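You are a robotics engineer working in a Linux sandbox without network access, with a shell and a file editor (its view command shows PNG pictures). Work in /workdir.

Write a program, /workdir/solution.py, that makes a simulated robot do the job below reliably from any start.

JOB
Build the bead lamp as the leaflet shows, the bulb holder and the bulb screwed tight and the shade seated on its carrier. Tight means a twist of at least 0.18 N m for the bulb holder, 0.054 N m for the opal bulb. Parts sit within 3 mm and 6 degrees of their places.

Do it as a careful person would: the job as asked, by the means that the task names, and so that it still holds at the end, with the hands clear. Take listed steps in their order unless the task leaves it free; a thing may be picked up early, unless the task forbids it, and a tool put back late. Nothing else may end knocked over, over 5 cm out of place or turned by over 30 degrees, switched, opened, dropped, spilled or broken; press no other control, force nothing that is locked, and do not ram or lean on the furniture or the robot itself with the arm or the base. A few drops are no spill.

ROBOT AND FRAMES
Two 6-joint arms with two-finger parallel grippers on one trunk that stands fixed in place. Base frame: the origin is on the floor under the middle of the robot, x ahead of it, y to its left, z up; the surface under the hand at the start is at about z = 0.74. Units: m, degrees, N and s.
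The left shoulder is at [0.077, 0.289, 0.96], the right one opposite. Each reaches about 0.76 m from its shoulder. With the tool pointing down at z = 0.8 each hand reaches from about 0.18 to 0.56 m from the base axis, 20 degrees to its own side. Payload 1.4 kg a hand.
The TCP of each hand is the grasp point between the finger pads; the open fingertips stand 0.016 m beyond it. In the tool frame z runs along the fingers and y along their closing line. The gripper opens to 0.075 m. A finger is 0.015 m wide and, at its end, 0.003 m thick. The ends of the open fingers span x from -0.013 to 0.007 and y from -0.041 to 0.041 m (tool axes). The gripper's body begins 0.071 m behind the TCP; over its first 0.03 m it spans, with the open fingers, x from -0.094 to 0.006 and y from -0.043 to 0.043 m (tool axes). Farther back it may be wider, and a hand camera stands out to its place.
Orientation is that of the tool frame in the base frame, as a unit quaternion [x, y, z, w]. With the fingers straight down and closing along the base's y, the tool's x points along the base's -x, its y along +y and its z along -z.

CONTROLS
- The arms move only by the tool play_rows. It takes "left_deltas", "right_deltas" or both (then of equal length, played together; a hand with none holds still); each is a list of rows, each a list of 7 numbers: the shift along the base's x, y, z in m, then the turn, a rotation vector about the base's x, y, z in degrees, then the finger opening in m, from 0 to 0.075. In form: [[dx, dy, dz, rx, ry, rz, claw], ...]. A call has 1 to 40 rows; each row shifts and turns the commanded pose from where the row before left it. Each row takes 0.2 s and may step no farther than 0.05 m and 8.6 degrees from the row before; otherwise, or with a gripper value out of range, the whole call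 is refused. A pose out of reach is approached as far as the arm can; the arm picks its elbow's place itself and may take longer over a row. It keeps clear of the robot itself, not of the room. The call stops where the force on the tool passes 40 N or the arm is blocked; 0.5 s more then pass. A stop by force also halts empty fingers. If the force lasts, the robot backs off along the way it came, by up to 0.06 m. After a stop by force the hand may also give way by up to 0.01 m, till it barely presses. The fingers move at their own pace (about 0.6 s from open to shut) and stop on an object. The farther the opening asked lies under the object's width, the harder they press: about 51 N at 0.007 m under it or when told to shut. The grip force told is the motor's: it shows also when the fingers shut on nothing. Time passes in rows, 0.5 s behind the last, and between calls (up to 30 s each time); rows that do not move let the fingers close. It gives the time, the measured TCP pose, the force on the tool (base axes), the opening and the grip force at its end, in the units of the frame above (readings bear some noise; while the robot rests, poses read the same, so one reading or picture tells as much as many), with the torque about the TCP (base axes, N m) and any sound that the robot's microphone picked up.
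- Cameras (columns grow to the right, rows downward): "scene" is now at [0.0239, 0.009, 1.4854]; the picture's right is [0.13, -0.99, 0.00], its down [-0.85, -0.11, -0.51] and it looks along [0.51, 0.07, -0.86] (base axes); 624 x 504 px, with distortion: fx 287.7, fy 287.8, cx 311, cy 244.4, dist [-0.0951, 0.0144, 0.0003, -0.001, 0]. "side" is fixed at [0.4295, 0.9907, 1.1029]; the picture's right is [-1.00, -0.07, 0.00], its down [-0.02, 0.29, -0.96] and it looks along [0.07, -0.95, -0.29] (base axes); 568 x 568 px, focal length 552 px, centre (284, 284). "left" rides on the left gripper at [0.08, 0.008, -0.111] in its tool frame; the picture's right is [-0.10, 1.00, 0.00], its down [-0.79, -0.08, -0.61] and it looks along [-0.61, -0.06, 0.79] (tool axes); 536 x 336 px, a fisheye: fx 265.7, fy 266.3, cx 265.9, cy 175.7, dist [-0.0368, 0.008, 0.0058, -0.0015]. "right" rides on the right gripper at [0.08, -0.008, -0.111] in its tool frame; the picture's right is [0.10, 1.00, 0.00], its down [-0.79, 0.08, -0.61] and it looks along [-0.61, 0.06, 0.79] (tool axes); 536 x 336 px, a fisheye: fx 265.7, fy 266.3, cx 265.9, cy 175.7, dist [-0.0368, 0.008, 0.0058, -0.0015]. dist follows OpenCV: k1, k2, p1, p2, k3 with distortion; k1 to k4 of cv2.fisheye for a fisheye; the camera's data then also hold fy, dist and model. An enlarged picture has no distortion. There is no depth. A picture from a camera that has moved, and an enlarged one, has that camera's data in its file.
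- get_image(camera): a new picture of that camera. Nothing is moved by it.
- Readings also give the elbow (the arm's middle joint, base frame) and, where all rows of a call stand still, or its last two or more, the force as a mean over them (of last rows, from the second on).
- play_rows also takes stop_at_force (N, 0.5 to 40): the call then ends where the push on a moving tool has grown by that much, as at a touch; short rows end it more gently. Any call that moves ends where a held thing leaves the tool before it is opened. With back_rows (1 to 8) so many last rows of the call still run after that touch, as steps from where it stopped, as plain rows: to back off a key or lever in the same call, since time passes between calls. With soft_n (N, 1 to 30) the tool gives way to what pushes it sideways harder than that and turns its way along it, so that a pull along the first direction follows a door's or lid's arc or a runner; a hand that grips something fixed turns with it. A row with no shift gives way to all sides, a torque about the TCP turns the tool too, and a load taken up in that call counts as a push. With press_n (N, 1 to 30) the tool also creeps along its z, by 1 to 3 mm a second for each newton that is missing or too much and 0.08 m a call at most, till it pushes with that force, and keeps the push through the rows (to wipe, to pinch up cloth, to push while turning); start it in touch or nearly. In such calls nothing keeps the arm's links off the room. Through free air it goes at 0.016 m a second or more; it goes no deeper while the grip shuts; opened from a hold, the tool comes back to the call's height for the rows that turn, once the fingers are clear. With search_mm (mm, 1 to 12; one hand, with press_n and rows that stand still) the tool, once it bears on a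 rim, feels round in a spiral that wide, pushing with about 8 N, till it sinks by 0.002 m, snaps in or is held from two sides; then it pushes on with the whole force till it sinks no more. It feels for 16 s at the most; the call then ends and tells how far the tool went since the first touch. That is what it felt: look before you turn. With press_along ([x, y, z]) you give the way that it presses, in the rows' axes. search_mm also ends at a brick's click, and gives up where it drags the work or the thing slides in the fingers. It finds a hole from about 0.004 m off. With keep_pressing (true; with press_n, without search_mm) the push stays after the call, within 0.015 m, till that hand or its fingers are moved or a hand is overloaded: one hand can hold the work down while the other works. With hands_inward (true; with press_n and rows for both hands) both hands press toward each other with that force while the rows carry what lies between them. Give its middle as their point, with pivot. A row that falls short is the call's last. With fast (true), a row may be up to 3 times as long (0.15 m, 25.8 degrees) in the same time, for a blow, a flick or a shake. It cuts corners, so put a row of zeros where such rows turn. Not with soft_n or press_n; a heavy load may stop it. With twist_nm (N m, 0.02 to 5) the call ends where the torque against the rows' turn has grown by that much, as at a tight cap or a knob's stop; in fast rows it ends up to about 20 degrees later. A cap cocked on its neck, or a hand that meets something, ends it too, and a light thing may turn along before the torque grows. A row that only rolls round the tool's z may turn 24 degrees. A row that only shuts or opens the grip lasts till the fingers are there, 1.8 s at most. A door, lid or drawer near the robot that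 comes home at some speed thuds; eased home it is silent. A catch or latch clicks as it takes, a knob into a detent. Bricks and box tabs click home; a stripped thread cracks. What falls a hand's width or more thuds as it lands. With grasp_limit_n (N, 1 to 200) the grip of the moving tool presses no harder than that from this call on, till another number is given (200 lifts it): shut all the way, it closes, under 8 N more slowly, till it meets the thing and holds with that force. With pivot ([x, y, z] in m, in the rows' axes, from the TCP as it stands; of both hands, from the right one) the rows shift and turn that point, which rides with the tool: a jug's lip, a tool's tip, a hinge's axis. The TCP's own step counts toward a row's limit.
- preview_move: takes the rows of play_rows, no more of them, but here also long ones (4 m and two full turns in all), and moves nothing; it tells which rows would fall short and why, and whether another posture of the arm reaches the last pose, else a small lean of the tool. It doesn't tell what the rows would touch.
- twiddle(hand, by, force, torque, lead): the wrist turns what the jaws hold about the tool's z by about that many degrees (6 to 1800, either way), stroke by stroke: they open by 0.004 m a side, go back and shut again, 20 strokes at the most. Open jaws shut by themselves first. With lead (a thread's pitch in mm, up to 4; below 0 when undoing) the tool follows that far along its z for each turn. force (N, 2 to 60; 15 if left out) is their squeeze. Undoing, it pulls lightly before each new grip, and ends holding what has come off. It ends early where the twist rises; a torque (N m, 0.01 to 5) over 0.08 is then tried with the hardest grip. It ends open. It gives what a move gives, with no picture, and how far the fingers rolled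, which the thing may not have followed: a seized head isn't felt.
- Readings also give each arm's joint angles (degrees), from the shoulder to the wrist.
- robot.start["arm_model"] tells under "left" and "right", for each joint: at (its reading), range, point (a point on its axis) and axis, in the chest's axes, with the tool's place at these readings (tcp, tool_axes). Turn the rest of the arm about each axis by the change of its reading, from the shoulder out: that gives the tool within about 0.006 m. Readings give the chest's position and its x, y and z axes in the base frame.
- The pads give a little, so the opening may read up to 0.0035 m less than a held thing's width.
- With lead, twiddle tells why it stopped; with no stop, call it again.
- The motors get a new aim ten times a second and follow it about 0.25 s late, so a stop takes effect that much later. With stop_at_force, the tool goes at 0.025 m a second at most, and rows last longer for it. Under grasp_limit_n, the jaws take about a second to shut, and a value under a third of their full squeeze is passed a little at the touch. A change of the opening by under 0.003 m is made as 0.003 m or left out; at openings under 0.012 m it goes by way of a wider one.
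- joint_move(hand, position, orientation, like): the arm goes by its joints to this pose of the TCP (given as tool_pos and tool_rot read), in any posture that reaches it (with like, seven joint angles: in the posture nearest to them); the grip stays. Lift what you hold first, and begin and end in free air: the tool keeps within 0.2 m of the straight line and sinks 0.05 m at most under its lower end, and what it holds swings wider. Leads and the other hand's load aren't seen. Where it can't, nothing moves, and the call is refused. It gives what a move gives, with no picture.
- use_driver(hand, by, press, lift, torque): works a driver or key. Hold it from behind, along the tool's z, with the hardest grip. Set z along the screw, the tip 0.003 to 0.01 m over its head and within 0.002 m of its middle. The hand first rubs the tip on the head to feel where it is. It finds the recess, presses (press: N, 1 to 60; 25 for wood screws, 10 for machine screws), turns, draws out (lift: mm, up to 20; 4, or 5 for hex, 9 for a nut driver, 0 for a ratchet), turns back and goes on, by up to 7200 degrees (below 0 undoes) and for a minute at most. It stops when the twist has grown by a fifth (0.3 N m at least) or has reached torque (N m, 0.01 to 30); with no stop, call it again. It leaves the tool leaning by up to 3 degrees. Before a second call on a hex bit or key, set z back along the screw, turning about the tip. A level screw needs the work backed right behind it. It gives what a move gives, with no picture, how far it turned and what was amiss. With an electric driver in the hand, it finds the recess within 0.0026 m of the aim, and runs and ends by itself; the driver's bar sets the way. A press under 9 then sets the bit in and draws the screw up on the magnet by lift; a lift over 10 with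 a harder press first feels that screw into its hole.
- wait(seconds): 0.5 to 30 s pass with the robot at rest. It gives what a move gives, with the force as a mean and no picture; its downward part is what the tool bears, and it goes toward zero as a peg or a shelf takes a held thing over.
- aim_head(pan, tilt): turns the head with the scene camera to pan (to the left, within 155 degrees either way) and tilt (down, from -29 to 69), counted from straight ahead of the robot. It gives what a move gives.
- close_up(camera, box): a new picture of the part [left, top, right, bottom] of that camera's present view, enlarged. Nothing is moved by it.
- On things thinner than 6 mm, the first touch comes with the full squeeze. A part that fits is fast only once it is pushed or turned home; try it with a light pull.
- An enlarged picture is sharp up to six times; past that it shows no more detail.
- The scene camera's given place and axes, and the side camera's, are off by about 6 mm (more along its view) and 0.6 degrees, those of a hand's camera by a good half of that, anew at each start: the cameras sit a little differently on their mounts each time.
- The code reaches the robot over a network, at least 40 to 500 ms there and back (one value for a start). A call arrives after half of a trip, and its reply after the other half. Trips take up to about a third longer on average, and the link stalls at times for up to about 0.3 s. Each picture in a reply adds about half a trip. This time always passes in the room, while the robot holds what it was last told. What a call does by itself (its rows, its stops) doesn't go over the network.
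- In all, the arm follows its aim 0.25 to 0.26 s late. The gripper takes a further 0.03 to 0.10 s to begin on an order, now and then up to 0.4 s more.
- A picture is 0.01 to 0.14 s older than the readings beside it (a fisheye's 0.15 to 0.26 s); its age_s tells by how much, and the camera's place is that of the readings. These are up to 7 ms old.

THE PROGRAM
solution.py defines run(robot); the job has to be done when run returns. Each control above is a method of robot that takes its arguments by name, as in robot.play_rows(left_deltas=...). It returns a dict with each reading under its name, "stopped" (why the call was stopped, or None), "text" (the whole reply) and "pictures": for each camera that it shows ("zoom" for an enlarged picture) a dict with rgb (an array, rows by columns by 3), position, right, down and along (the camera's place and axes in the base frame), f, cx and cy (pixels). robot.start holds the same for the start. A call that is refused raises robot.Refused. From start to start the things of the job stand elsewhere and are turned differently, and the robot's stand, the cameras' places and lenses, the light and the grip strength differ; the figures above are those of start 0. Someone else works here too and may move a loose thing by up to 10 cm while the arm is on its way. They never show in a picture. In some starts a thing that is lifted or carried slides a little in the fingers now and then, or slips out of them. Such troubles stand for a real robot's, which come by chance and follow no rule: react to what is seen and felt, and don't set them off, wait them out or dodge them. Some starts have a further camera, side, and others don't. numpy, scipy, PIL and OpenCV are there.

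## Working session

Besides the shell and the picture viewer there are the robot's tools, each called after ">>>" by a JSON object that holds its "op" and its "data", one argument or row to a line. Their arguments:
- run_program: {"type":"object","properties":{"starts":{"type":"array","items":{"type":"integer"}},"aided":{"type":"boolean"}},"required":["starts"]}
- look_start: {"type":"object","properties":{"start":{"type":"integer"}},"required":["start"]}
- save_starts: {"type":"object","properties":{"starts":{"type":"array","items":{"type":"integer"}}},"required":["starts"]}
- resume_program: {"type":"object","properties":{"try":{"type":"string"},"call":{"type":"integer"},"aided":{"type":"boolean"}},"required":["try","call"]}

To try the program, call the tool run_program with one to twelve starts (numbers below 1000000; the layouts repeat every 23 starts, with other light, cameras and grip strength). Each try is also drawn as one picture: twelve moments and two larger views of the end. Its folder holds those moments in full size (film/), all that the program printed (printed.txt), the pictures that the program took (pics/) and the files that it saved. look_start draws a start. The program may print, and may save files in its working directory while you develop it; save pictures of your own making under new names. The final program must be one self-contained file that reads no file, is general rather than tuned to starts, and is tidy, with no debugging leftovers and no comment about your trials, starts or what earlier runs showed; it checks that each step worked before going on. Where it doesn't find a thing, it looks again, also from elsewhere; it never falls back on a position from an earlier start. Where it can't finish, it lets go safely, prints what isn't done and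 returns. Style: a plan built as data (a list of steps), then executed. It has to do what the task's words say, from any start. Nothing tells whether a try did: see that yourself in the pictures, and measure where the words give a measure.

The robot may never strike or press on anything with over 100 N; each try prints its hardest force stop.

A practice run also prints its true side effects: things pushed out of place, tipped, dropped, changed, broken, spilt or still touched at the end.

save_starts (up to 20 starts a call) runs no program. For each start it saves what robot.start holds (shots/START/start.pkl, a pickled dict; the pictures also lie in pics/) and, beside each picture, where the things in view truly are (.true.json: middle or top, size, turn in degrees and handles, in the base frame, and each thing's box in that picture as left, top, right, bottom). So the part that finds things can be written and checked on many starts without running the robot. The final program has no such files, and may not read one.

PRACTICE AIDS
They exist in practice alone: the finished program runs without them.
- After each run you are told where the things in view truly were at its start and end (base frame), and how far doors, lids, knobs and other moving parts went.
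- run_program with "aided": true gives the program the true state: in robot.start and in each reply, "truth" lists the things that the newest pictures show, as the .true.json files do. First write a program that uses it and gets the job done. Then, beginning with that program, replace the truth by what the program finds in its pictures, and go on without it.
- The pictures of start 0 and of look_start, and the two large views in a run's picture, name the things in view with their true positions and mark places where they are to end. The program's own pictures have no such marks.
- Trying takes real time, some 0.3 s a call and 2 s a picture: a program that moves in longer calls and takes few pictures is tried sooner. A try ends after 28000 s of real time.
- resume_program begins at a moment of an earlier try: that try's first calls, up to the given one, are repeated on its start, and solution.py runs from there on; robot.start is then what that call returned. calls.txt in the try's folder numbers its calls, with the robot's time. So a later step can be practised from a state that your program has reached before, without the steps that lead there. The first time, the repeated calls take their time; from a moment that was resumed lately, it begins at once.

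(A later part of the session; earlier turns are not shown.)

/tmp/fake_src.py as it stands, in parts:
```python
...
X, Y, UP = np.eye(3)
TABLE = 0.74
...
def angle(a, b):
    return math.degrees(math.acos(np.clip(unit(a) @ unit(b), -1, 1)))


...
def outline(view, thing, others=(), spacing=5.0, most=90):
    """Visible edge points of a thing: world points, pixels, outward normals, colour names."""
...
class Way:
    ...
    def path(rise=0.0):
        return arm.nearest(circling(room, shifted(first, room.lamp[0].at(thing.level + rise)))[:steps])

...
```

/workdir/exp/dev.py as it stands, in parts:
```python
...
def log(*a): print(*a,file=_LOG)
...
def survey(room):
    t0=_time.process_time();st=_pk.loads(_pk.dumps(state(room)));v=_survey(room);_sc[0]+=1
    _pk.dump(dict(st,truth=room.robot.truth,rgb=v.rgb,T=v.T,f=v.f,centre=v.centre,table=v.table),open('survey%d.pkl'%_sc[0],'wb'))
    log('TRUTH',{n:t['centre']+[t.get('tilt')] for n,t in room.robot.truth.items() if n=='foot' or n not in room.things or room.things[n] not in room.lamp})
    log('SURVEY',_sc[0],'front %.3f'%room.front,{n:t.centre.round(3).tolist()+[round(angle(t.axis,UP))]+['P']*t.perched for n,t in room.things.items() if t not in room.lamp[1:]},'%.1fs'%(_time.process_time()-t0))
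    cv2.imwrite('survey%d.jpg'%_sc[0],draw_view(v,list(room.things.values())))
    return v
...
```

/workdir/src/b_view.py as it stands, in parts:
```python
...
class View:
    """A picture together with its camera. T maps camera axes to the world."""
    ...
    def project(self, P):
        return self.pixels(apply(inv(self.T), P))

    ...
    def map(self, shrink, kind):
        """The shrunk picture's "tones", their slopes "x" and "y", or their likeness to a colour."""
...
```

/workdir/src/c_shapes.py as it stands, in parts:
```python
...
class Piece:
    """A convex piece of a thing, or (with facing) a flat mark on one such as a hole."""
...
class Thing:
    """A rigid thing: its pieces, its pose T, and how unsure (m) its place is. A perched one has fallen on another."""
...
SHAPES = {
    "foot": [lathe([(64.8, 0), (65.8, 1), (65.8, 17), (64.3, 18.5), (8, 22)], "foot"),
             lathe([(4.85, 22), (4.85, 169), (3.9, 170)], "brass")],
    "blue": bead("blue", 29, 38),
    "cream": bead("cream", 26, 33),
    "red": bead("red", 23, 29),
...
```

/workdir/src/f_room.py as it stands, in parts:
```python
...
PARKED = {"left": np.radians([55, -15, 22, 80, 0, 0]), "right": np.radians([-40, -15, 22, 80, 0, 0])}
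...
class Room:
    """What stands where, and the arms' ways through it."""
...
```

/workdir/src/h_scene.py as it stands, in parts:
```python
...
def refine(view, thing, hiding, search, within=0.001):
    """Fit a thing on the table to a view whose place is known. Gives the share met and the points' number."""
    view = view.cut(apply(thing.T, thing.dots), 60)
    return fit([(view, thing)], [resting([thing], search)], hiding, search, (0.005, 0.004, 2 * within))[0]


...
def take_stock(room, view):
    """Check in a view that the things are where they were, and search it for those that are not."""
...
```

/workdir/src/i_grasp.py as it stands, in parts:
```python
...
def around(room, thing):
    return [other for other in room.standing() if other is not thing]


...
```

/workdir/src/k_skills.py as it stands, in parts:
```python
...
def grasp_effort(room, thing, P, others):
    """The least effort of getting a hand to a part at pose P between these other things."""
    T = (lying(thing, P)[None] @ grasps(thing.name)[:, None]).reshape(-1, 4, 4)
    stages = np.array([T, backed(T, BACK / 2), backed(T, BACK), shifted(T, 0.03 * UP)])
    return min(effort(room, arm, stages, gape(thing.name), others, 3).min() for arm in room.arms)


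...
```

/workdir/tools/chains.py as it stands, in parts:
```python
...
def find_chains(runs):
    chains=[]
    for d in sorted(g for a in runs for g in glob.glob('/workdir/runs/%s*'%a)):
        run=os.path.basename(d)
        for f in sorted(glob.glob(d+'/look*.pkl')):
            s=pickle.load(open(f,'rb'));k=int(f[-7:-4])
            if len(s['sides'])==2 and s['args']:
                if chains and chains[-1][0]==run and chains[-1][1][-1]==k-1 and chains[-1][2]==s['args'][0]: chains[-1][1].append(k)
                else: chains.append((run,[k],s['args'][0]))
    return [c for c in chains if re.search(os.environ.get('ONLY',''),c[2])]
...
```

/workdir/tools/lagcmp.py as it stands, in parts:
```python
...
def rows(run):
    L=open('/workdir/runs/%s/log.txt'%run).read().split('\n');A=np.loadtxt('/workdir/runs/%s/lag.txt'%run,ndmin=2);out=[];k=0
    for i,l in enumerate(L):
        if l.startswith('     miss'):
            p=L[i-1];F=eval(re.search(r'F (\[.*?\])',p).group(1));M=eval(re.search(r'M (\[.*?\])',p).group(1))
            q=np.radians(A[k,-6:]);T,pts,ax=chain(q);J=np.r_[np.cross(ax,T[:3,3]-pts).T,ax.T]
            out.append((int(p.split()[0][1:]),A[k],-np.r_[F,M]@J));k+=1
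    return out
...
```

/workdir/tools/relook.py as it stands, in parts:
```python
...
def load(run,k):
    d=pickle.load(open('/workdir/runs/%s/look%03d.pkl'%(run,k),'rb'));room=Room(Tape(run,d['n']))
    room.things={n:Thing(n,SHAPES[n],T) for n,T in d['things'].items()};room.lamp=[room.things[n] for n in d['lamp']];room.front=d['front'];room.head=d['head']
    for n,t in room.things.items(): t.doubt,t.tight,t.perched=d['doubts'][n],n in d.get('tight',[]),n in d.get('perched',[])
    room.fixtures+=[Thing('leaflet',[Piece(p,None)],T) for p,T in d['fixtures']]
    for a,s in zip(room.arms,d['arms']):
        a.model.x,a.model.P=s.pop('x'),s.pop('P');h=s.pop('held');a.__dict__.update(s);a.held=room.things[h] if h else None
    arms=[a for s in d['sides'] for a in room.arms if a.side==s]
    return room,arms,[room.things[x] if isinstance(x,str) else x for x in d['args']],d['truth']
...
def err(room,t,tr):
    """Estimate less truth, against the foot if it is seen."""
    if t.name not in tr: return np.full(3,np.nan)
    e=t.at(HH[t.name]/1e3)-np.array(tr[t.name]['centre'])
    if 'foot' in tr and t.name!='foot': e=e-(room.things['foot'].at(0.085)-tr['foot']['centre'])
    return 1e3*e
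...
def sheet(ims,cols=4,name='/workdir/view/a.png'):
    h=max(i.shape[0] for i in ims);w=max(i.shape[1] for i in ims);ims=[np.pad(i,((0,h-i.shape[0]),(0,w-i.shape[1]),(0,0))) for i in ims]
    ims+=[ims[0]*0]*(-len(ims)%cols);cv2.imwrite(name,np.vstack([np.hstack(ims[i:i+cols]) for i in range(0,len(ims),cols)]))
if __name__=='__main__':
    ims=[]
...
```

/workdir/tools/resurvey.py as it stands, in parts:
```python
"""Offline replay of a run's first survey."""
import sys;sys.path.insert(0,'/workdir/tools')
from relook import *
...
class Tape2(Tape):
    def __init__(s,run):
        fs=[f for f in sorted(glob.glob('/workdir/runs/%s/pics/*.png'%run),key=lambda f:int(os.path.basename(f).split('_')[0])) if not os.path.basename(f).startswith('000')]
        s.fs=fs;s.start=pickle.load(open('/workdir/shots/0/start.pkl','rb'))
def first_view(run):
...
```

>>> {"op": "run_program", "data": {
  "starts": [103,101,102,107,108,109,111,112,114,115,117,121],
  "aided": true
}}

```text
start 103: the program ran to its end; ended at 583 s after 421 calls; force stops 0; side effects: none; picture: runs/042_start103/film.png
truly, at the start (base frame, m): weighted lamp foot middle [0.475, 0.134, 0.825], turned -179.0 degrees; blue lamp bead middle [0.277, 0.019, 0.759], turned 154.0 degrees; cream lamp bead middle [0.5, 0.265, 0.756], turned -10.0 degrees; red lamp bead middle [0.348, 0.211, 0.754], turned -18.0 degrees; green lamp bead middle [0.28, 0.36, 0.752], turned 148.0 degrees; brass shade carrier middle [0.447, 0.473, 0.748], turned 66.0 degrees; coiled rope shade middle [0.355, -0.336, 0.806], turned 130.0 degrees; bulb holder middle [0.387, -0.041, 0.753], turned -77.0 degrees; opal bulb middle [0.619, -0.059, 0.757], turned -70.0 degrees; drilled bulb block middle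 [0.47, -0.08, 0.751], turned -90.0 degrees
truly, at the end (base frame, m): weighted lamp foot middle [0.299, -0.113, 0.825], turned 150.0 degrees; blue lamp bead middle [0.299, -0.113, 0.781], turned 122.0 degrees; cream lamp bead middle [0.299, -0.113, 0.816], turned -170.0 degrees; red lamp bead middle [0.299, -0.113, 0.847], turned -64.0 degrees; green lamp bead middle [0.299, -0.113, 0.874], turned 31.0 degrees; brass shade carrier middle [0.393, -0.05, 0.762], turned -10.0 degrees; coiled rope shade middle [0.355, -0.337, 0.806], turned 130.0 degrees; bulb holder middle [0.393, 0.051, 0.753], turned 61.0 degrees; opal bulb middle [0.619, -0.059, 0.757], turned -70.0 degrees
TROUBLE t=184 test drop of the cream @ thread>hover>call_watcher
TROUBLE t=437 test drop of the carrier @ thread>hover>call_watcher
TROUBLE t=454 the carrier is not where it was @ thread>hover>fetch>take
TROUBLE t=474 the carrier is not where it was @ thread>hover>fetch>take
TROUBLE t=492 the carrier is not where it was @ thread>hover>fetch>take
TROUBLE t=507 the carrier is not where it was @ thread>hover>fetch>take
TROUBLE t=521 the carrier is not where it was @ thread>hover>fetch>take
TROUBLE t=536 the carrier is not where it was @ thread>hover>fetch>take
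TROUBLE t=550 the carrier is not where it was @ thread>hover>fetch>take
TROUBLE t=563 the carrier is not where it was @ thread>hover>fetch>take
TROUBLE t=577 the carrier is not where it was @ thread>hover>fetch>take
Given up. Not done: put on the shade carrier, screw on the bulb holder, screw in the bulb, seat the shade.

start 101: the program ran to its end; ended at 1754 s after 1854 calls; force stops 0; side effects: bl carrier was dropped, not set down; picture: runs/042_start101/film.png
truly, at the start (base frame, m): weighted lamp foot middle [0.463, 0.089, 0.825], turned -167.0 degrees; blue lamp bead middle [0.421, 0.33, 0.759], turned -101.0 degrees; cream lamp bead middle [0.594, 0.15, 0.756], turned -53.0 degrees; red lamp bead middle [0.317, 0.189, 0.754], turned -153.0 degrees; green lamp bead middle [0.445, 0.209, 0.752], turned 77.0 degrees; brass shade carrier middle [0.453, 0.54, 0.748], turned -120.0 degrees; coiled rope shade middle [0.407, -0.22, 0.806], turned 6.0 degrees; bulb holder middle [0.431, -0.044, 0.753], turned -88.0 degrees; opal bulb middle [0.656, 0.0, 0.757], turned 91.0 degrees; drilled bulb block middle [0.52, -0.08, 0.751], turned -90.0 degrees
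truly, at the end (base frame, m): weighted lamp foot middle [0.335, 0.078, 0.825], turned 175.0 degrees; blue lamp bead middle [0.335, 0.078, 0.781], turned -147.0 degrees; cream lamp bead middle [0.335, 0.078, 0.816], turned -83.0 degrees; red lamp bead middle [0.335, 0.079, 0.847], turned -134.0 degrees; green lamp bead middle [0.335, 0.078, 0.874], turned 48.0 degrees; brass shade carrier middle [0.335, 0.078, 0.894], turned -164.0 degrees; coiled rope shade middle [0.407, -0.22, 0.806], turned 6.0 degrees; bulb holder middle [0.146, -0.087, 0.067], turned 33.0 degrees; opal bulb middle [0.656, 0.0, 0.757], turned 91.0 degrees
TROUBLE t=303 test drop of the carrier @ thread>hover>call_watcher
TROUBLE t=340 test drop of the carrier @ thread>hover>call_watcher
TROUBLE t=467 test drop of the carrier @ thread>hover>call_watcher
TROUBLE t=509 test drop of the carrier @ thread>hover>call_watcher
TROUBLE t=691 the holder is nowhere to be seen @ within_reach>locate
TROUBLE t=815 the holder is nowhere to be seen @ within_reach>locate
TROUBLE t=933 the holder is nowhere to be seen @ within_reach>locate
TROUBLE t=1049 the holder is nowhere to be seen @ within_reach>locate
TROUBLE t=1165 the holder is nowhere to be seen @ within_reach>locate
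TROUBLE t=1284 the holder is nowhere to be seen @ within_reach>locate
TROUBLE t=1400 the holder is nowhere to be seen @ within_reach>locate
TROUBLE t=1515 the holder is nowhere to be seen @ within_reach>locate
TROUBLE t=1634 the holder is nowhere to be seen @ within_reach>locate
TROUBLE t=1754 the holder is nowhere to be seen @ within_reach>locate
Given up. Not done: screw on the bulb holder, screw in the bulb, seat the shade.

start 102: the program ran to its end; ended at 1433 s after 936 calls; force stops 0; side effects: bl carrier was dropped, not set down; bl shade was dropped, not set down; picture: runs/042_start102/film.png
truly, at the start (base frame, m): weighted lamp foot middle [0.425, 0.159, 0.825], turned -172.0 degrees; blue lamp bead middle [0.292, 0.274, 0.759], turned 53.0 degrees; cream lamp bead middle [0.606, 0.317, 0.756], turned 151.0 degrees; red lamp bead middle [0.276, 0.169, 0.754], turned -96.0 degrees; green lamp bead middle [0.614, 0.215, 0.752], turned -151.0 degrees; brass shade carrier middle [0.375, 0.443, 0.748], turned 164.0 degrees; coiled rope shade middle [0.469, -0.215, 0.806], turned -50.0 degrees; bulb holder middle [0.539, 0.128, 0.753], turned 124.0 degrees; opal bulb middle [0.458, -0.091, 0.757], turned 82.0 degrees; drilled bulb block middle [0.563, -0.035, 0.751], turned -116.0 degrees
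truly, at the end (base frame, m): weighted lamp foot middle [0.302, 0.033, 0.825], turned 172.0 degrees; blue lamp bead middle [0.301, 0.034, 0.781], turned 53.0 degrees; cream lamp bead middle [0.301, 0.033, 0.816], turned 107.0 degrees; red lamp bead middle [0.301, 0.033, 0.847], turned -110.0 degrees; green lamp bead middle [0.301, 0.033, 0.874], turned 76.0 degrees; brass shade carrier middle [0.301, 0.033, 0.894], turned 105.0 degrees; coiled rope shade middle [0.301, 0.033, 0.955], turned -15.0 degrees; bulb holder middle [0.302, 0.033, 0.923], turned -114.0 degrees; opal bulb middle [0.302, 0.033, 0.962], turned 71.0 degrees
TROUBLE t=307 test drop of the carrier @ thread>hover>call_watcher
TROUBLE t=341 test drop of the carrier @ thread>hover>call_watcher
TROUBLE t=378 test drop of the carrier @ thread>hover>call_watcher
TROUBLE t=410 test drop of the carrier @ thread>hover>call_watcher
TROUBLE t=1154 test drop of the shade @ cover>hover>call_watcher
TROUBLE t=1173 the shade is not where it was @ cover>hover>fetch>take
TROUBLE t=1190 the shade is not where it was @ cover>hover>fetch>take
TROUBLE t=1345 test drop of the shade @ cover>hover>call_watcher
The lamp is built.

start 107: the program ran to its end; ended at 535 s after 317 calls; force stops 0; side effects: none; picture: runs/042_start107/film.png
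truly, at the start (base frame, m): weighted lamp foot middle [0.305, -0.124, 0.825], turned 96.0 degrees; blue lamp bead middle [0.398, 0.149, 0.759], turned 19.0 degrees; cream lamp bead middle [0.425, 0.256, 0.756], turned 30.0 degrees; red lamp bead middle [0.538, 0.093, 0.754], turned -107.0 degrees; green lamp bead middle [0.275, 0.22, 0.752], turned 133.0 degrees; brass shade carrier middle [0.375, 0.438, 0.748], turned -108.0 degrees; coiled rope shade middle [0.493, -0.354, 0.806], turned 19.0 degrees; bulb holder middle [0.341, 0.012, 0.753], turned 70.0 degrees; opal bulb middle [0.507, -0.018, 0.757], turned 157.0 degrees; drilled bulb block middle [0.47, -0.13, 0.751], turned -90.0 degrees
truly, at the end (base frame, m): weighted lamp foot middle [0.305, -0.124, 0.825], turned 96.0 degrees; blue lamp bead middle [0.305, -0.125, 0.781], turned -12.0 degrees; cream lamp bead middle [0.305, -0.124, 0.816], turned -14.0 degrees; red lamp bead middle [0.305, -0.125, 0.847], turned -138.0 degrees; green lamp bead middle [0.305, -0.125, 0.874], turned 89.0 degrees; brass shade carrier middle [0.439, -0.089, 0.755], turned 58.0 degrees; coiled rope shade middle [0.493, -0.354, 0.806], turned 19.0 degrees; bulb holder middle [0.339, 0.037, 0.754], turned -140.0 degrees; opal bulb middle [0.507, -0.018, 0.757], turned 157.0 degrees
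TROUBLE t=315 test drop of the carrier @ thread>hover>call_watcher
TROUBLE t=360 test drop of the carrier @ thread>hover>call_watcher
TROUBLE t=384 no hand can get the carrier to its place @ thread>hover>fetch>start
TROUBLE t=404 no hand can get the carrier to its place @ thread>hover>fetch>start
TROUBLE t=420 no hand can get the carrier to its place @ thread>hover>fetch>start
TROUBLE t=440 no hand can get the carrier to its place @ thread>hover>fetch>start
TROUBLE t=461 no hand can get the carrier to its place @ thread>hover>fetch>start
TROUBLE t=482 no hand can get the carrier to its place @ thread>hover>fetch>start
TROUBLE t=504 no hand can get the carrier to its place @ thread>hover>fetch>start
TROUBLE t=527 the carrier is not where it was @ thread>hover>fetch>take
Given up. Not done: put on the shade carrier, screw on the bulb holder, screw in the bulb, seat the shade.

start 108: the program ran to its end; ended at 539 s after 387 calls; force stops 0; side effects: none; picture: runs/042_start108/film.png
truly, at the start (base frame, m): weighted lamp foot middle [0.537, 0.055, 0.825], turned -123.0 degrees; blue lamp bead middle [0.362, 0.14, 0.759], turned -105.0 degrees; cream lamp bead middle [0.429, -0.205, 0.756], turned 61.0 degrees; red lamp bead middle [0.445, 0.213, 0.754], turned 84.0 degrees; green lamp bead middle [0.342, 0.056, 0.752], turned -24.0 degrees; brass shade carrier middle [0.503, 0.366, 0.748], turned -91.0 degrees; coiled rope shade middle [0.482, -0.377, 0.806], turned -144.0 degrees; bulb holder middle [0.317, -0.038, 0.753], turned -124.0 degrees; opal bulb middle [0.531, -0.112, 0.764], turned 141.0 degrees; drilled bulb block middle [0.561, -0.148, 0.751], turned -125.0 degrees
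truly, at the end (base frame, m): weighted lamp foot middle [0.336, -0.078, 0.825], turned -157.0 degrees; blue lamp bead middle [0.336, -0.078, 0.781], turned -120.0 degrees; cream lamp bead middle [0.336, -0.079, 0.816], turned 150.0 degrees; red lamp bead middle [0.336, -0.078, 0.847], turned 52.0 degrees; green lamp bead middle [0.337, -0.079, 0.874], turned -25.0 degrees; brass shade carrier middle [0.459, -0.097, 0.782], turned -177.0 degrees; coiled rope shade middle [0.482, -0.377, 0.806], turned -144.0 degrees; bulb holder middle [0.511, -0.237, 0.754], turned -90.0 degrees; opal bulb middle [0.533, -0.111, 0.765], turned 111.0 degrees
TROUBLE t=179 test drop of the cream @ thread>hover>call_watcher
TROUBLE t=381 test drop of the carrier @ thread>hover>call_watcher
TROUBLE t=418 test drop of the carrier @ thread>hover>call_watcher
TROUBLE t=433 the carrier is not where it was @ thread>hover>fetch>take
TROUBLE t=445 the carrier is not where it was @ thread>hover>fetch>take
TROUBLE t=459 the carrier is not where it was @ thread>hover>fetch>take
TROUBLE t=474 the carrier is not where it was @ thread>hover>fetch>take
TROUBLE t=488 the carrier is not where it was @ thread>hover>fetch>take
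TROUBLE t=502 the carrier is not where it was @ thread>hover>fetch>take
TROUBLE t=516 the carrier is not where it was @ thread>hover>fetch>take
TROUBLE t=531 the carrier is not where it was @ thread>hover>fetch>take
Given up. Not done: put on the shade carrier, screw on the bulb holder, screw in the bulb, seat the shade.

start 109: the program ran to its end; ended at 596 s after 453 calls; force stops 0; side effects: none; picture: runs/042_start109/film.png
truly, at the start (base frame, m): weighted lamp foot middle [0.291, -0.116, 0.825], turned 162.0 degrees; blue lamp bead middle [0.304, 0.03, 0.759], turned -4.0 degrees; cream lamp bead middle [0.394, 0.077, 0.756], turned -128.0 degrees; red lamp bead middle [0.222, 0.075, 0.754], turned 86.0 degrees; green lamp bead middle [0.478, -0.116, 0.752], turned 104.0 degrees; brass shade carrier middle [0.422, 0.316, 0.748], turned -161.0 degrees; coiled rope shade middle [0.424, -0.458, 0.806], turned 115.0 degrees; bulb holder middle [0.427, -0.014, 0.753], turned 178.0 degrees; opal bulb middle [0.58, -0.199, 0.757], turned -14.0 degrees; drilled bulb block middle [0.42, -0.28, 0.751], turned -90.0 degrees
truly, at the end (base frame, m): weighted lamp foot middle [0.291, -0.116, 0.825], turned 162.0 degrees; blue lamp bead middle [0.29, -0.116, 0.781], turned -18.0 degrees; cream lamp bead middle [0.29, -0.117, 0.816], turned 90.0 degrees; red lamp bead middle [0.29, -0.116, 0.847], turned 52.0 degrees; green lamp bead middle [0.29, -0.116, 0.874], turned 117.0 degrees; brass shade carrier middle [0.411, -0.209, 0.748], turned 58.0 degrees; coiled rope shade middle [0.424, -0.458, 0.806], turned 115.0 degrees; bulb holder middle [0.432, -0.018, 0.754], turned -68.0 degrees; opal bulb middle [0.58, -0.199, 0.757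], turned -14.0 degrees; drilled bulb block middle [0.421, -0.281, 0.751], turned -90.0 degrees
TROUBLE t=104 test drop of the cream @ thread>hover>call_watcher
TROUBLE t=329 test drop of the carrier @ thread>hover>call_watcher
TROUBLE t=374 test drop of the carrier @ thread>hover>call_watcher
TROUBLE t=420 test drop of the carrier @ thread>hover>call_watcher
TROUBLE t=451 the fingers missed the carrier @ thread>hover>fetch>take
TROUBLE t=474 the carrier slipped out of the fingers @ thread>hover>fetch>take>move>follow>follow>play
TROUBLE t=502 the fingers missed the carrier @ thread>hover>fetch>take
TROUBLE t=522 the fingers missed the carrier @ thread>hover>fetch>take
TROUBLE t=542 the fingers missed the carrier @ thread>hover>fetch>take
TROUBLE t=562 the fingers missed the carrier @ thread>hover>fetch>take
TROUBLE t=586 the fingers missed the carrier @ thread>hover>fetch>take
Given up. Not done: put on the shade carrier, screw on the bulb holder, screw in the bulb, seat the shade.

start 111: the program ran to its end; ended at 500 s after 337 calls; force stops 0; side effects: none; picture: runs/042_start111/film.png
truly, at the start (base frame, m): weighted lamp foot middle [0.487, 0.048, 0.825], turned 28.0 degrees; blue lamp bead middle [0.269, 0.14, 0.759], turned 157.0 degrees; cream lamp bead middle [0.309, 0.317, 0.756], turned 81.0 degrees; red lamp bead middle [0.37, 0.181, 0.754], turned -72.0 degrees; green lamp bead middle [0.528, 0.198, 0.752], turned 53.0 degrees; brass shade carrier middle [0.376, 0.504, 0.748], turned 53.0 degrees; coiled rope shade middle [0.265, -0.199, 0.806], turned -6.0 degrees; bulb holder middle [0.308, -0.053, 0.753], turned 32.0 degrees; opal bulb middle [0.554, -0.14, 0.757], turned 152.0 degrees; drilled bulb block middle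 [0.47, -0.13, 0.751], turned -90.0 degrees
truly, at the end (base frame, m): weighted lamp foot middle [0.292, 0.012, 0.825], turned 20.0 degrees; blue lamp bead middle [0.292, 0.012, 0.781], turned 142.0 degrees; cream lamp bead middle [0.292, 0.012, 0.816], turned 2.0 degrees; red lamp bead middle [0.292, 0.012, 0.847], turned -99.0 degrees; green lamp bead middle [0.291, 0.012, 0.874], turned 26.0 degrees; brass shade carrier middle [0.324, 0.01, 0.848], turned -45.0 degrees; coiled rope shade middle [0.265, -0.199, 0.806], turned -6.0 degrees; bulb holder middle [0.384, -0.338, 0.754], turned 90.0 degrees; opal bulb middle [0.554, -0.14, 0.757], turned 152.0 degrees
TROUBLE t=333 test drop of the carrier @ thread>hover>call_watcher
TROUBLE t=353 the carrier is not where it was @ thread>hover>fetch>take
TROUBLE t=369 the carrier is not where it was @ thread>hover>fetch>take
TROUBLE t=387 the carrier is not where it was @ thread>hover>fetch>take
TROUBLE t=404 the carrier is not where it was @ thread>hover>fetch>take
TROUBLE t=421 the carrier is not where it was @ thread>hover>fetch>take
TROUBLE t=440 the carrier is not where it was @ thread>hover>fetch>take
TROUBLE t=460 the carrier is not where it was @ thread>hover>fetch>take
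TROUBLE t=474 the carrier is not where it was @ thread>hover>fetch>take
TROUBLE t=493 the carrier is not where it was @ thread>hover>fetch>take
Given up. Not done: put on the shade carrier, screw on the bulb holder, screw in the bulb, seat the shade.

start 112: the program ran to its end; ended at 1354 s after 896 calls; force stops 0; side effects: bl shade was dropped, not set down; bl carrier was dropped, not set down; picture: runs/042_start112/film.png
truly, at the start (base frame, m): weighted lamp foot middle [0.424, 0.224, 0.825], turned 112.0 degrees; blue lamp bead middle [0.275, 0.094, 0.759], turned 114.0 degrees; cream lamp bead middle [0.524, 0.069, 0.756], turned -146.0 degrees; red lamp bead middle [0.576, 0.153, 0.754], turned -39.0 degrees; green lamp bead middle [0.581, 0.249, 0.752], turned -51.0 degrees; brass shade carrier middle [0.495, 0.59, 0.748], turned -46.0 degrees; coiled rope shade middle [0.44, -0.261, 0.806], turned -55.0 degrees; bulb holder middle [0.355, 0.039, 0.753], turned -52.0 degrees; opal bulb middle [0.386, -0.053, 0.757], turned 64.0 degrees; drilled bulb block middle [0.47, -0.03, 0.751], turned -90.0 degrees
truly, at the end (base frame, m): weighted lamp foot middle [0.286, -0.113, 0.825], turned 37.0 degrees; blue lamp bead middle [0.286, -0.112, 0.781], turned 68.0 degrees; cream lamp bead middle [0.286, -0.113, 0.816], turned 171.0 degrees; red lamp bead middle [0.286, -0.113, 0.847], turned -106.0 degrees; green lamp bead middle [0.286, -0.113, 0.874], turned -107.0 degrees; brass shade carrier middle [0.287, -0.113, 0.894], turned -121.0 degrees; coiled rope shade middle [0.481, -0.259, 0.788], turned -140.0 degrees; bulb holder middle [0.286, -0.113, 0.923], turned -159.0 degrees; opal bulb middle [0.286, -0.113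, 0.962], turned -74.0 degrees
TROUBLE t=66 the foot is not where it was @ stand>bring>fetch>take
TROUBLE t=92 the foot slipped out of the fingers @ stand>bring>fetch>take>move>follow>follow>play
TROUBLE t=279 the red slipped out of the fingers @ thread>hover>travel>follow>follow>play
TROUBLE t=355 the green has slid to the fingertips @ thread>hover>fetch>take
TROUBLE t=487 test drop of the carrier @ thread>hover>call_watcher
TROUBLE t=529 test drop of the carrier @ thread>hover>call_watcher
TROUBLE t=566 test drop of the carrier @ thread>hover>call_watcher
TROUBLE t=600 test drop of the carrier @ thread>hover>call_watcher
TROUBLE t=1214 test drop of the shade @ cover>hover>call_watcher
TROUBLE t=1253 test drop of the shade @ cover>hover>call_watcher
TROUBLE t=1332 no hand can get the shade to its place @ cover>hover>fetch>start
TROUBLE t=1332 no hand can get the shade to its place @ cover>hover>fetch>start
TROUBLE t=1332 no hand can get the shade to its place @ cover>hover>fetch>start
TROUBLE t=1332 no hand can get the shade to its place @ cover>hover>fetch>start
TROUBLE t=1332 no hand can get the shade to its place @ cover>hover>fetch>start
TROUBLE t=1332 no hand can get the shade to its place @ cover>hover>fetch>start
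TROUBLE t=1332 no hand can get the shade to its place @ cover>hover>fetch>start
TROUBLE t=1332 no hand can get the shade to its place @ cover>hover>fetch>start
Given up. Not done: seat the shade.

start 114: the program ran to its end; ended at 1477 s after 818 calls; force stops 0; side effects: bl carrier was dropped, not set down; bl shade was dropped, not set down; picture: runs/042_start114/film.png
truly, at the start (base frame, m): weighted lamp foot middle [0.465, 0.106, 0.825], turned 92.0 degrees; blue lamp bead middle [0.345, 0.25, 0.759], turned -114.0 degrees; cream lamp bead middle [0.645, 0.134, 0.756], turned 52.0 degrees; red lamp bead middle [0.309, 0.064, 0.754], turned 171.0 degrees; green lamp bead middle [0.308, -0.055, 0.752], turned 91.0 degrees; brass shade carrier middle [0.444, 0.47, 0.748], turned 23.0 degrees; coiled rope shade middle [0.654, -0.248, 0.806], turned 102.0 degrees; bulb holder middle [0.353, -0.174, 0.753], turned -176.0 degrees; opal bulb middle [0.622, 0.029, 0.757], turned 32.0 degrees; drilled bulb block middle [0.52, -0.08, 0.751], turned -90.0 degrees
truly, at the end (base frame, m): weighted lamp foot middle [0.338, 0.074, 0.825], turned 69.0 degrees; blue lamp bead middle [0.338, 0.074, 0.781], turned -155.0 degrees; cream lamp bead middle [0.338, 0.075, 0.816], turned 22.0 degrees; red lamp bead middle [0.337, 0.074, 0.847], turned 166.0 degrees; green lamp bead middle [0.338, 0.075, 0.874], turned 102.0 degrees; brass shade carrier middle [0.338, 0.074, 0.894], turned -83.0 degrees; coiled rope shade middle [0.482, -0.219, 0.789], turned 146.0 degrees; bulb holder middle [0.338, 0.074, 0.923], turned -42.0 degrees; opal bulb middle [0.338, 0.074, 0.962], turned 86.0 degrees
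TROUBLE t=114 the blue slipped out of the fingers @ thread>hover>fetch>take>move>follow>follow>play
TROUBLE t=162 test drop of the blue @ thread>hover>call_watcher
TROUBLE t=472 test drop of the carrier @ thread>hover>call_watcher
TROUBLE t=502 the carrier slipped out of the fingers @ thread>hover>fetch>take>move>follow>follow>play
TROUBLE t=543 test drop of the carrier @ thread>hover>call_watcher
TROUBLE t=585 the carrier slipped out of the fingers @ thread>hover>call_watcher>travel>follow>follow>play
TROUBLE t=631 test drop of the carrier @ thread>hover>call_watcher
TROUBLE t=723 the holder is not where it was @ screw>thread>hover>fetch>take
TROUBLE t=1344 test drop of the shade @ cover>hover>call_watcher
TROUBLE t=1378 the shade doesn't show in the fingers @ cover>hover>fetch>take>see_held
TROUBLE t=1436 test drop of the shade @ cover>hover>call_watcher
TROUBLE t=1440 no hand can get the shade to its place @ cover>hover>fetch>start
TROUBLE t=1440 no hand can get the shade to its place @ cover>hover>fetch>start
TROUBLE t=1440 no hand can get the shade to its place @ cover>hover>fetch>start
TROUBLE t=1440 no hand can get the shade to its place @ cover>hover>fetch>start
TROUBLE t=1440 no hand can get the shade to its place @ cover>hover>fetch>start
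TROUBLE t=1440 no hand can get the shade to its place @ cover>hover>fetch>start
TROUBLE t=1440 no hand can get the shade to its place @ cover>hover>fetch>start
Given up. Not done: seat the shade.

start 115: the program ran to its end; ended at 1394 s after 877 calls; force stops 0; side effects: bl carrier was dropped, not set down; bl shade was dropped, not set down; picture: runs/042_start115/film.png
truly, at the start (base frame, m): weighted lamp foot middle [0.561, 0.004, 0.825], turned 55.0 degrees; blue lamp bead middle [0.383, 0.142, 0.759], turned 161.0 degrees; cream lamp bead middle [0.41, 0.046, 0.756], turned -107.0 degrees; red lamp bead middle [0.645, 0.151, 0.754], turned 28.0 degrees; green lamp bead middle [0.429, 0.227, 0.752], turned 80.0 degrees; brass shade carrier middle [0.385, 0.379, 0.748], turned -7.0 degrees; coiled rope shade middle [0.332, -0.139, 0.806], turned 79.0 degrees; bulb holder middle [0.293, 0.142, 0.753], turned 37.0 degrees; opal bulb middle [0.609, -0.236, 0.757], turned -102.0 degrees; drilled bulb block middle [0.52, -0.18, 0.751], turned -90.0 degrees
truly, at the end (base frame, m): weighted lamp foot middle [0.322, -0.09, 0.825], turned 16.0 degrees; blue lamp bead middle [0.322, -0.09, 0.781], turned 131.0 degrees; cream lamp bead middle [0.322, -0.09, 0.816], turned -100.0 degrees; red lamp bead middle [0.322, -0.09, 0.847], turned 40.0 degrees; green lamp bead middle [0.322, -0.089, 0.874], turned 24.0 degrees; brass shade carrier middle [0.322, -0.09, 0.894], turned 52.0 degrees; coiled rope shade middle [0.323, -0.089, 0.955], turned -25.0 degrees; bulb holder middle [0.322, -0.09, 0.923], turned 71.0 degrees; opal bulb middle [0.322, -0.09, 0.962], turned 143.0 degrees
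TROUBLE t=34 the fingers missed the shade @ stand>bring>fetch>take
TROUBLE t=222 the red is not where it was @ thread>hover>fetch>take
TROUBLE t=257 test drop of the red @ thread>hover>call_watcher
TROUBLE t=287 the red slipped out of the fingers @ thread>hover>travel>follow>follow>play
TROUBLE t=424 test drop of the carrier @ thread>hover>call_watcher
TROUBLE t=457 test drop of the carrier @ thread>hover>call_watcher
TROUBLE t=497 test drop of the carrier @ thread>hover>call_watcher
TROUBLE t=538 test drop of the carrier @ thread>hover>call_watcher
TROUBLE t=1192 test drop of the shade @ cover>hover>call_watcher
TROUBLE t=1266 test drop of the shade @ cover>hover>call_watcher
The lamp is built.

start 117: the program ran to its end; ended at 1365 s after 863 calls; force stops 0; side effects: none; picture: runs/042_start117/film.png
truly, at the start (base frame, m): weighted lamp foot middle [0.574, 0.014, 0.825], turned -63.0 degrees; blue lamp bead middle [0.408, 0.135, 0.759], turned 105.0 degrees; cream lamp bead middle [0.505, 0.212, 0.756], turned -119.0 degrees; red lamp bead middle [0.618, 0.197, 0.754], turned -54.0 degrees; green lamp bead middle [0.396, 0.047, 0.752], turned 124.0 degrees; brass shade carrier middle [0.422, 0.38, 0.748], turned 11.0 degrees; coiled rope shade middle [0.441, -0.315, 0.806], turned -163.0 degrees; bulb holder middle [0.349, -0.049, 0.753], turned -152.0 degrees; opal bulb middle [0.747, -0.127, 0.757], turned 142.0 degrees; drilled bulb block middle [0.57, -0.13, 0.751], turned -90.0 degrees
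truly, at the end (base frame, m): weighted lamp foot middle [0.376, -0.104, 0.825], turned -56.0 degrees; blue lamp bead middle [0.377, -0.103, 0.781], turned 74.0 degrees; cream lamp bead middle [0.377, -0.104, 0.816], turned -148.0 degrees; red lamp bead middle [0.377, -0.104, 0.847], turned 164.0 degrees; green lamp bead middle [0.376, -0.103, 0.874], turned 105.0 degrees; brass shade carrier middle [0.414, -0.061, 0.77], turned -5.0 degrees; coiled rope shade middle [0.441, -0.315, 0.806], turned -163.0 degrees; bulb holder middle [0.354, -0.43, 0.754], turned -120.0 degrees; opal bulb middle [0.747, -0.127, 0.757], turned 142.0 degrees
TROUBLE t=75 the foot slipped out of the fingers @ stand>bring>put_down>travel>follow>follow>play
TROUBLE t=262 test drop of the red @ thread>hover>call_watcher
TROUBLE t=421 test drop of the carrier @ thread>hover>call_watcher
TROUBLE t=534 no hand can get the carrier to its place @ thread>hover>fetch>start
TROUBLE t=637 no hand can get the carrier to its place @ thread>hover>fetch>start
TROUBLE t=736 no hand can get the carrier to its place @ thread>hover>fetch>start
TROUBLE t=838 no hand can get the carrier to its place @ thread>hover>fetch>start
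TROUBLE t=941 no hand can get the carrier to its place @ thread>hover>fetch>start
TROUBLE t=1048 no hand can get the carrier to its place @ thread>hover>fetch>start
TROUBLE t=1153 no hand can get the carrier to its place @ thread>hover>fetch>start
TROUBLE t=1259 no hand can get the carrier to its place @ thread>hover>fetch>start
TROUBLE t=1364 no hand can get the carrier to its place @ thread>hover>fetch>start
Given up. Not done: put on the shade carrier, screw on the bulb holder, screw in the bulb, seat the shade.

start 121: the program ran to its end; ended at 2354 s after 1421 calls; force stops 0; side effects: bl carrier was dropped, not set down; bl shade was dropped, not set down; picture: runs/042_start121/film.png
truly, at the start (base frame, m): weighted lamp foot middle [0.45, 0.12, 0.825], turned -90.0 degrees; blue lamp bead middle [0.288, 0.27, 0.759], turned 71.0 degrees; cream lamp bead middle [0.404, 0.233, 0.756], turned -7.0 degrees; red lamp bead middle [0.564, 0.26, 0.754], turned -97.0 degrees; green lamp bead middle [0.327, 0.068, 0.752], turned -104.0 degrees; brass shade carrier middle [0.4, 0.512, 0.748], turned -142.0 degrees; coiled rope shade middle [0.562, -0.247, 0.806], turned 131.0 degrees; bulb holder middle [0.582, 0.069, 0.753], turned -178.0 degrees; opal bulb middle [0.556, -0.062, 0.757], turned 22.0 degrees; drilled bulb block middle [0.47, -0.03, 0.751], turned -90.0 degrees
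truly, at the end (base frame, m): weighted lamp foot middle [0.291, -0.116, 0.825], turned -147.0 degrees; blue lamp bead middle [0.291, -0.116, 0.781], turned 64.0 degrees; cream lamp bead middle [0.291, -0.116, 0.816], turned -51.0 degrees; red lamp bead middle [0.292, -0.116, 0.847], turned -163.0 degrees; green lamp bead middle [0.291, -0.115, 0.874], turned -121.0 degrees; brass shade carrier middle [0.292, -0.116, 0.894], turned 71.0 degrees; coiled rope shade middle [0.678, -0.263, 0.789], turned -51.0 degrees; bulb holder middle [0.291, -0.116, 0.923], turned 73.0 degrees; opal bulb middle [0.291, -0.116, 0.962], turned 156.0 degrees
TROUBLE t=34 the foot is not where it was @ stand>bring>fetch>take
TROUBLE t=239 the red slipped out of the fingers @ thread>hover>travel>follow>follow>play
TROUBLE t=401 test drop of the carrier @ thread>hover>call_watcher
TROUBLE t=446 test drop of the carrier @ thread>hover>call_watcher
TROUBLE t=478 test drop of the carrier @ thread>hover>call_watcher
TROUBLE t=514 test drop of the carrier @ thread>hover>call_watcher
TROUBLE t=1072 the bulb slipped out of the fingers @ screw>thread>hover>travel>follow>follow>play
TROUBLE t=1456 test drop of the shade @ cover>hover>call_watcher
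TROUBLE t=1504 test drop of the shade @ cover>hover>call_watcher
TROUBLE t=1545 the shade is not where it was @ cover>hover>fetch>take
TROUBLE t=1708 no hand can get the shade to its place @ cover>hover>fetch>start
TROUBLE t=1819 no hand can get the shade to its place @ cover>hover>fetch>start
TROUBLE t=1922 no hand can get the shade to its place @ cover>hover>fetch>start
TROUBLE t=2034 no hand can get the shade to its place @ cover>hover>fetch>start
TROUBLE t=2132 no hand can get the shade to its place @ cover>hover>fetch>start
TROUBLE t=2253 no hand can get the shade to its place @ cover>hover>fetch>start
TROUBLE t=2351 no hand can get the shade to its place @ cover>hover>fetch>start
Given up. Not done: seat the shade.
```

```bash
cd /workdir; cat > tools/resv.py <<'EOF'
"""Offline replay of a logged survey."""
import sys;sys.path.insert(0,'/workdir/tools')
from relook import *
import relook
class Rob:
    start=pickle.load(open('/workdir/shots/0/start.pkl','rb'))
def loadsv(run,k):
    d=pickle.load(open('/workdir/runs/%s/survey%d.pkl'%(run,k),'rb'));room=Room(Rob())
    room.things={n:Thing(n,SHAPES[n],T) for n,T in d['things'].items()};room.lamp=[room.things[n] for n in d['lamp']];room.front=d['front'];room.head=d['head']
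    for n,t in room.things.items(): t.doubt,t.tight,t.perched=0.002,n in d.get('tight',[]),n in d.get('perched',[])
    room.fixtures+=[Thing('leaflet',[Piece(p,None)],T) for p,T in d['fixtures']]
    for a,s in zip(room.arms,d['arms']):
        a.model.x,a.model.P=s.pop('x'),s.pop('P');h=s.pop('held');a.__dict__.update(s);a.held=None;a.motors=a.command=PARKED[a.side]
    R=d['T'][:3,:3];v=View(dict(rgb=d['rgb'],position=d['T'][:3,3],right=R[:,0],down=R[:,1],along=R[:,2],f=d['f'],cx=d['centre'][0]+.5,cy=d['centre'][1]+.5));v.table=d['table']
    return room,v,d['truth']
def after_drops(run,name):
    k,out,want=0,[],False
    for l in open('/workdir/runs/%s/log.txt'%run):
        if l.startswith('TROUBLE') and ('drop of the '+name in l or name+' slipped' in l): want=True
        if l.startswith('SURVEY') and want: out.append(int(l.split()[1]));want=False
    return out
def crop(v,room,t,tr,name,label):
    c=v.project(np.array(tr[name]['centre'])[None])[0];k=1.25
    im=(255*(v.rgb[:,:,::-1]/255.)**0.8).astype(np.uint8);M=np.array([[k,0,160-k*c[0]],[0,k,160-k*c[1]]]);im=cv2.warpAffine(im,M,(320,320),flags=cv2.INTER_CUBIC)
    if t is not None:
        for p in outline(v,t,list(room.things.values()))[1]: cv2.circle(im,tuple(int(x) for x in (M@np.r_[p,1]*16)),14,(0,255,255) if t.perched else (0,255,0),-1,cv2.LINE_AA,4)
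    cv2.putText(im,label,(3,14),0,0.45,(255,255,255),1);return im
def one(a):
    run,k,name=a;room,v,tr=loadsv(run,k);t0=time.time();take_stock(room,v);t=room.things.get(name);s='%s %d true tilt %s lev %.0f'%(run[9:],k,tr[name].get('tilt'),1e3*(tr[name]['centre'][2]-TABLE));lab=s
    if t is not None:
        sh=refine(v,copy.copy(t),[x for x in room.things.values() if x is not t],0.002)
        s+=' | %s tilt %.0f err %s share %.2f/%d %.0fs'%('P' if t.perched else '-',angle(t.axis,UP),err(room,t,tr),*sh,time.time()-t0)
        s+=' grasp %.1f'%grasp_effort(room,t,t.T,around(room,t))
    return s,crop(v,room,t,tr,name,lab)
if __name__=='__main__':
    import multiprocessing as mp
    name=sys.argv[1];jobs=[(os.path.basename(r),k,name) for p in sys.argv[2:] for r in sorted(glob.glob('/workdir/runs/%s*'%p)) for k in after_drops(os.path.basename(r),name)]
    res=mp.Pool(os.cpu_count()).map(one,jobs)
    for s,_ in res: print(s)
    sheet([i for _,i in res],6)
EOF
nproc; rm -f view/a.png; python3 tools/resv.py carrier 042
```

```text
2
101 2 true tilt 11 lev 21 | P tilt 11 err [-0.7  0.6  0.2] share 1.00/127 5s grasp 0.6
101 3 true tilt 0 lev 8 | - tilt 0 err [-1.3 -0.6 -0.1] share 1.00/137 2s grasp 0.4
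101 5 true tilt 18 lev 27 | P tilt 18 err [ 1.1 -0.6 -2. ] share 1.00/111 5s grasp 0.9
101 6 true tilt 9 lev 20 | P tilt 9 err [-1.5  0.3  0.6] share 1.00/143 6s grasp 0.3
102 2 true tilt 16 lev 25 | P tilt 16 err [ 1.3  1.3 -2. ] share 1.00/120 3s grasp 0.9
102 3 true tilt 18 lev 28 | P tilt 18 err [ 1.5  0.2 -0.2] share 1.00/119 2s grasp 1.5
102 4 true tilt 0 lev 8 | - tilt 0 err [ 1.4  1.2 -0.1] share 1.00/143 2s grasp 0.8
102 5 true tilt 0 lev 8 | - tilt 0 err [ 0.5  0.2 -0. ] share 1.00/133 1s grasp 0.8
103 3 true tilt 10 lev 22 | - tilt 0 err [  8.5  -2.7 -14. ] share 1.00/121 1s grasp 1.3
107 2 true tilt 0 lev 30 | P tilt 2 err [ 1.2 -0.2 -3.2] share 1.00/126 6s grasp 1.7
107 3 true tilt 174 lev 15 | - tilt 0 err [10.9 -2.8 -7. ] share 1.00/111 6s grasp 1.9
108 3 true tilt 0 lev 8 | - tilt 0 err [ 1.8  0.2 -0. ] share 1.00/146 1s grasp 0.4
108 4 true tilt 8 lev 42 | - tilt 0 err [ 20.8  -5.1 -34. ] share 1.00/103 1s grasp 1.9
109 3 true tilt 0 lev 30 | P tilt 1 err [ 2.1 -0.8 -2.2] share 1.00/140 4s grasp 1.5
109 4 true tilt 180 lev 8 | - tilt 0 err [ 7.8 -0.1 -0. ] share 1.00/130 7s grasp 0.4
109 5 true tilt 172 lev 16 | P tilt 6 err [-0.3 -1.9 13.4] share 1.00/145 8s grasp 0.3
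109 7 true tilt 172 lev 15 | P tilt 7 err [ 0.3 -0.6 13.8] share 1.00/145 8s grasp 0.3
111 2 true tilt 82 lev 108 | P tilt 34 err [ 34.9  -7.7 -84.5] share 1.00/85 7s grasp 0.5
112 6 true tilt 0 lev 30 | P tilt 2 err [ 0.1  0.2 -2.7] share 1.00/125 3s grasp 1.7
112 7 true tilt 0 lev 8 | - tilt 0 err [-1.   0.5  0. ] share 1.00/131 1s grasp 0.8
112 8 true tilt 17 lev 27 | P tilt 17 err [-0.1 -0.3 -0.9] share 1.00/127 2s grasp 1.0
112 9 true tilt 15 lev 24 | P tilt 15 err [-0.7  0.9 -0.2] share 1.00/134 3s grasp 0.8
114 4 true tilt 10 lev 19 | P tilt 10 err [ 0.7 -0.8 -1.7] share 1.00/130 4s grasp 0.4
114 5 true tilt 0 lev 8 | - tilt 0 err [ 0.1 -2.  -0. ] share 1.00/130 1s grasp 0.3
114 6 true tilt 14 lev 23 | P tilt 14 err [ 0.5 -1.  -1.6] share 1.00/121 4s grasp 0.7
114 7 true tilt 11 lev 21 | P tilt 11 err [-1.8 -1.4 -0.1] share 1.00/130 5s grasp 0.4
114 8 true tilt 18 lev 27 | P tilt 17 err [ 0.1 -0.5 -1.1] share 1.00/115 3s grasp 0.6
115 6 true tilt 0 lev 8 | - tilt 0 err [ 0.8 -0.4 -0. ] share 1.00/138 1s grasp 0.4
115 7 true tilt 0 lev 30 | P tilt 0 err [ 1.6 -0.6 -2.2] share 1.00/106 3s grasp 1.7
115 8 true tilt 8 lev 20 | P tilt 9 err [ 0.3 -0.2  1.1] share 1.00/137 4s grasp 0.3
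115 9 true tilt 0 lev 8 | - tilt 0 err [ 0.6 -1.1 -0.1] share 1.00/138 1s grasp 0.4
117 4 true tilt 1 lev 30 | P tilt 1 err [ 2.7  0.6 -1.9] share 1.00/118 3s grasp inf
121 4 true tilt 13 lev 19 | P tilt 13 err [-2.1  1.3  2.7] share 1.00/162 4s grasp 0.7
121 5 true tilt 0 lev 8 | - tilt 0 err [ 0.9  3.1 -0.1] share 1.00/120 1s grasp 0.6
121 6 true tilt 0 lev 8 | - tilt 0 err [-0.8  3.1 -0.1] share 1.00/128 1s grasp 1.5
121 7 true tilt 0 lev 8 | - tilt 0 err [-0.9  2.   0.1] share 1.00/139 1s grasp 1.4
```

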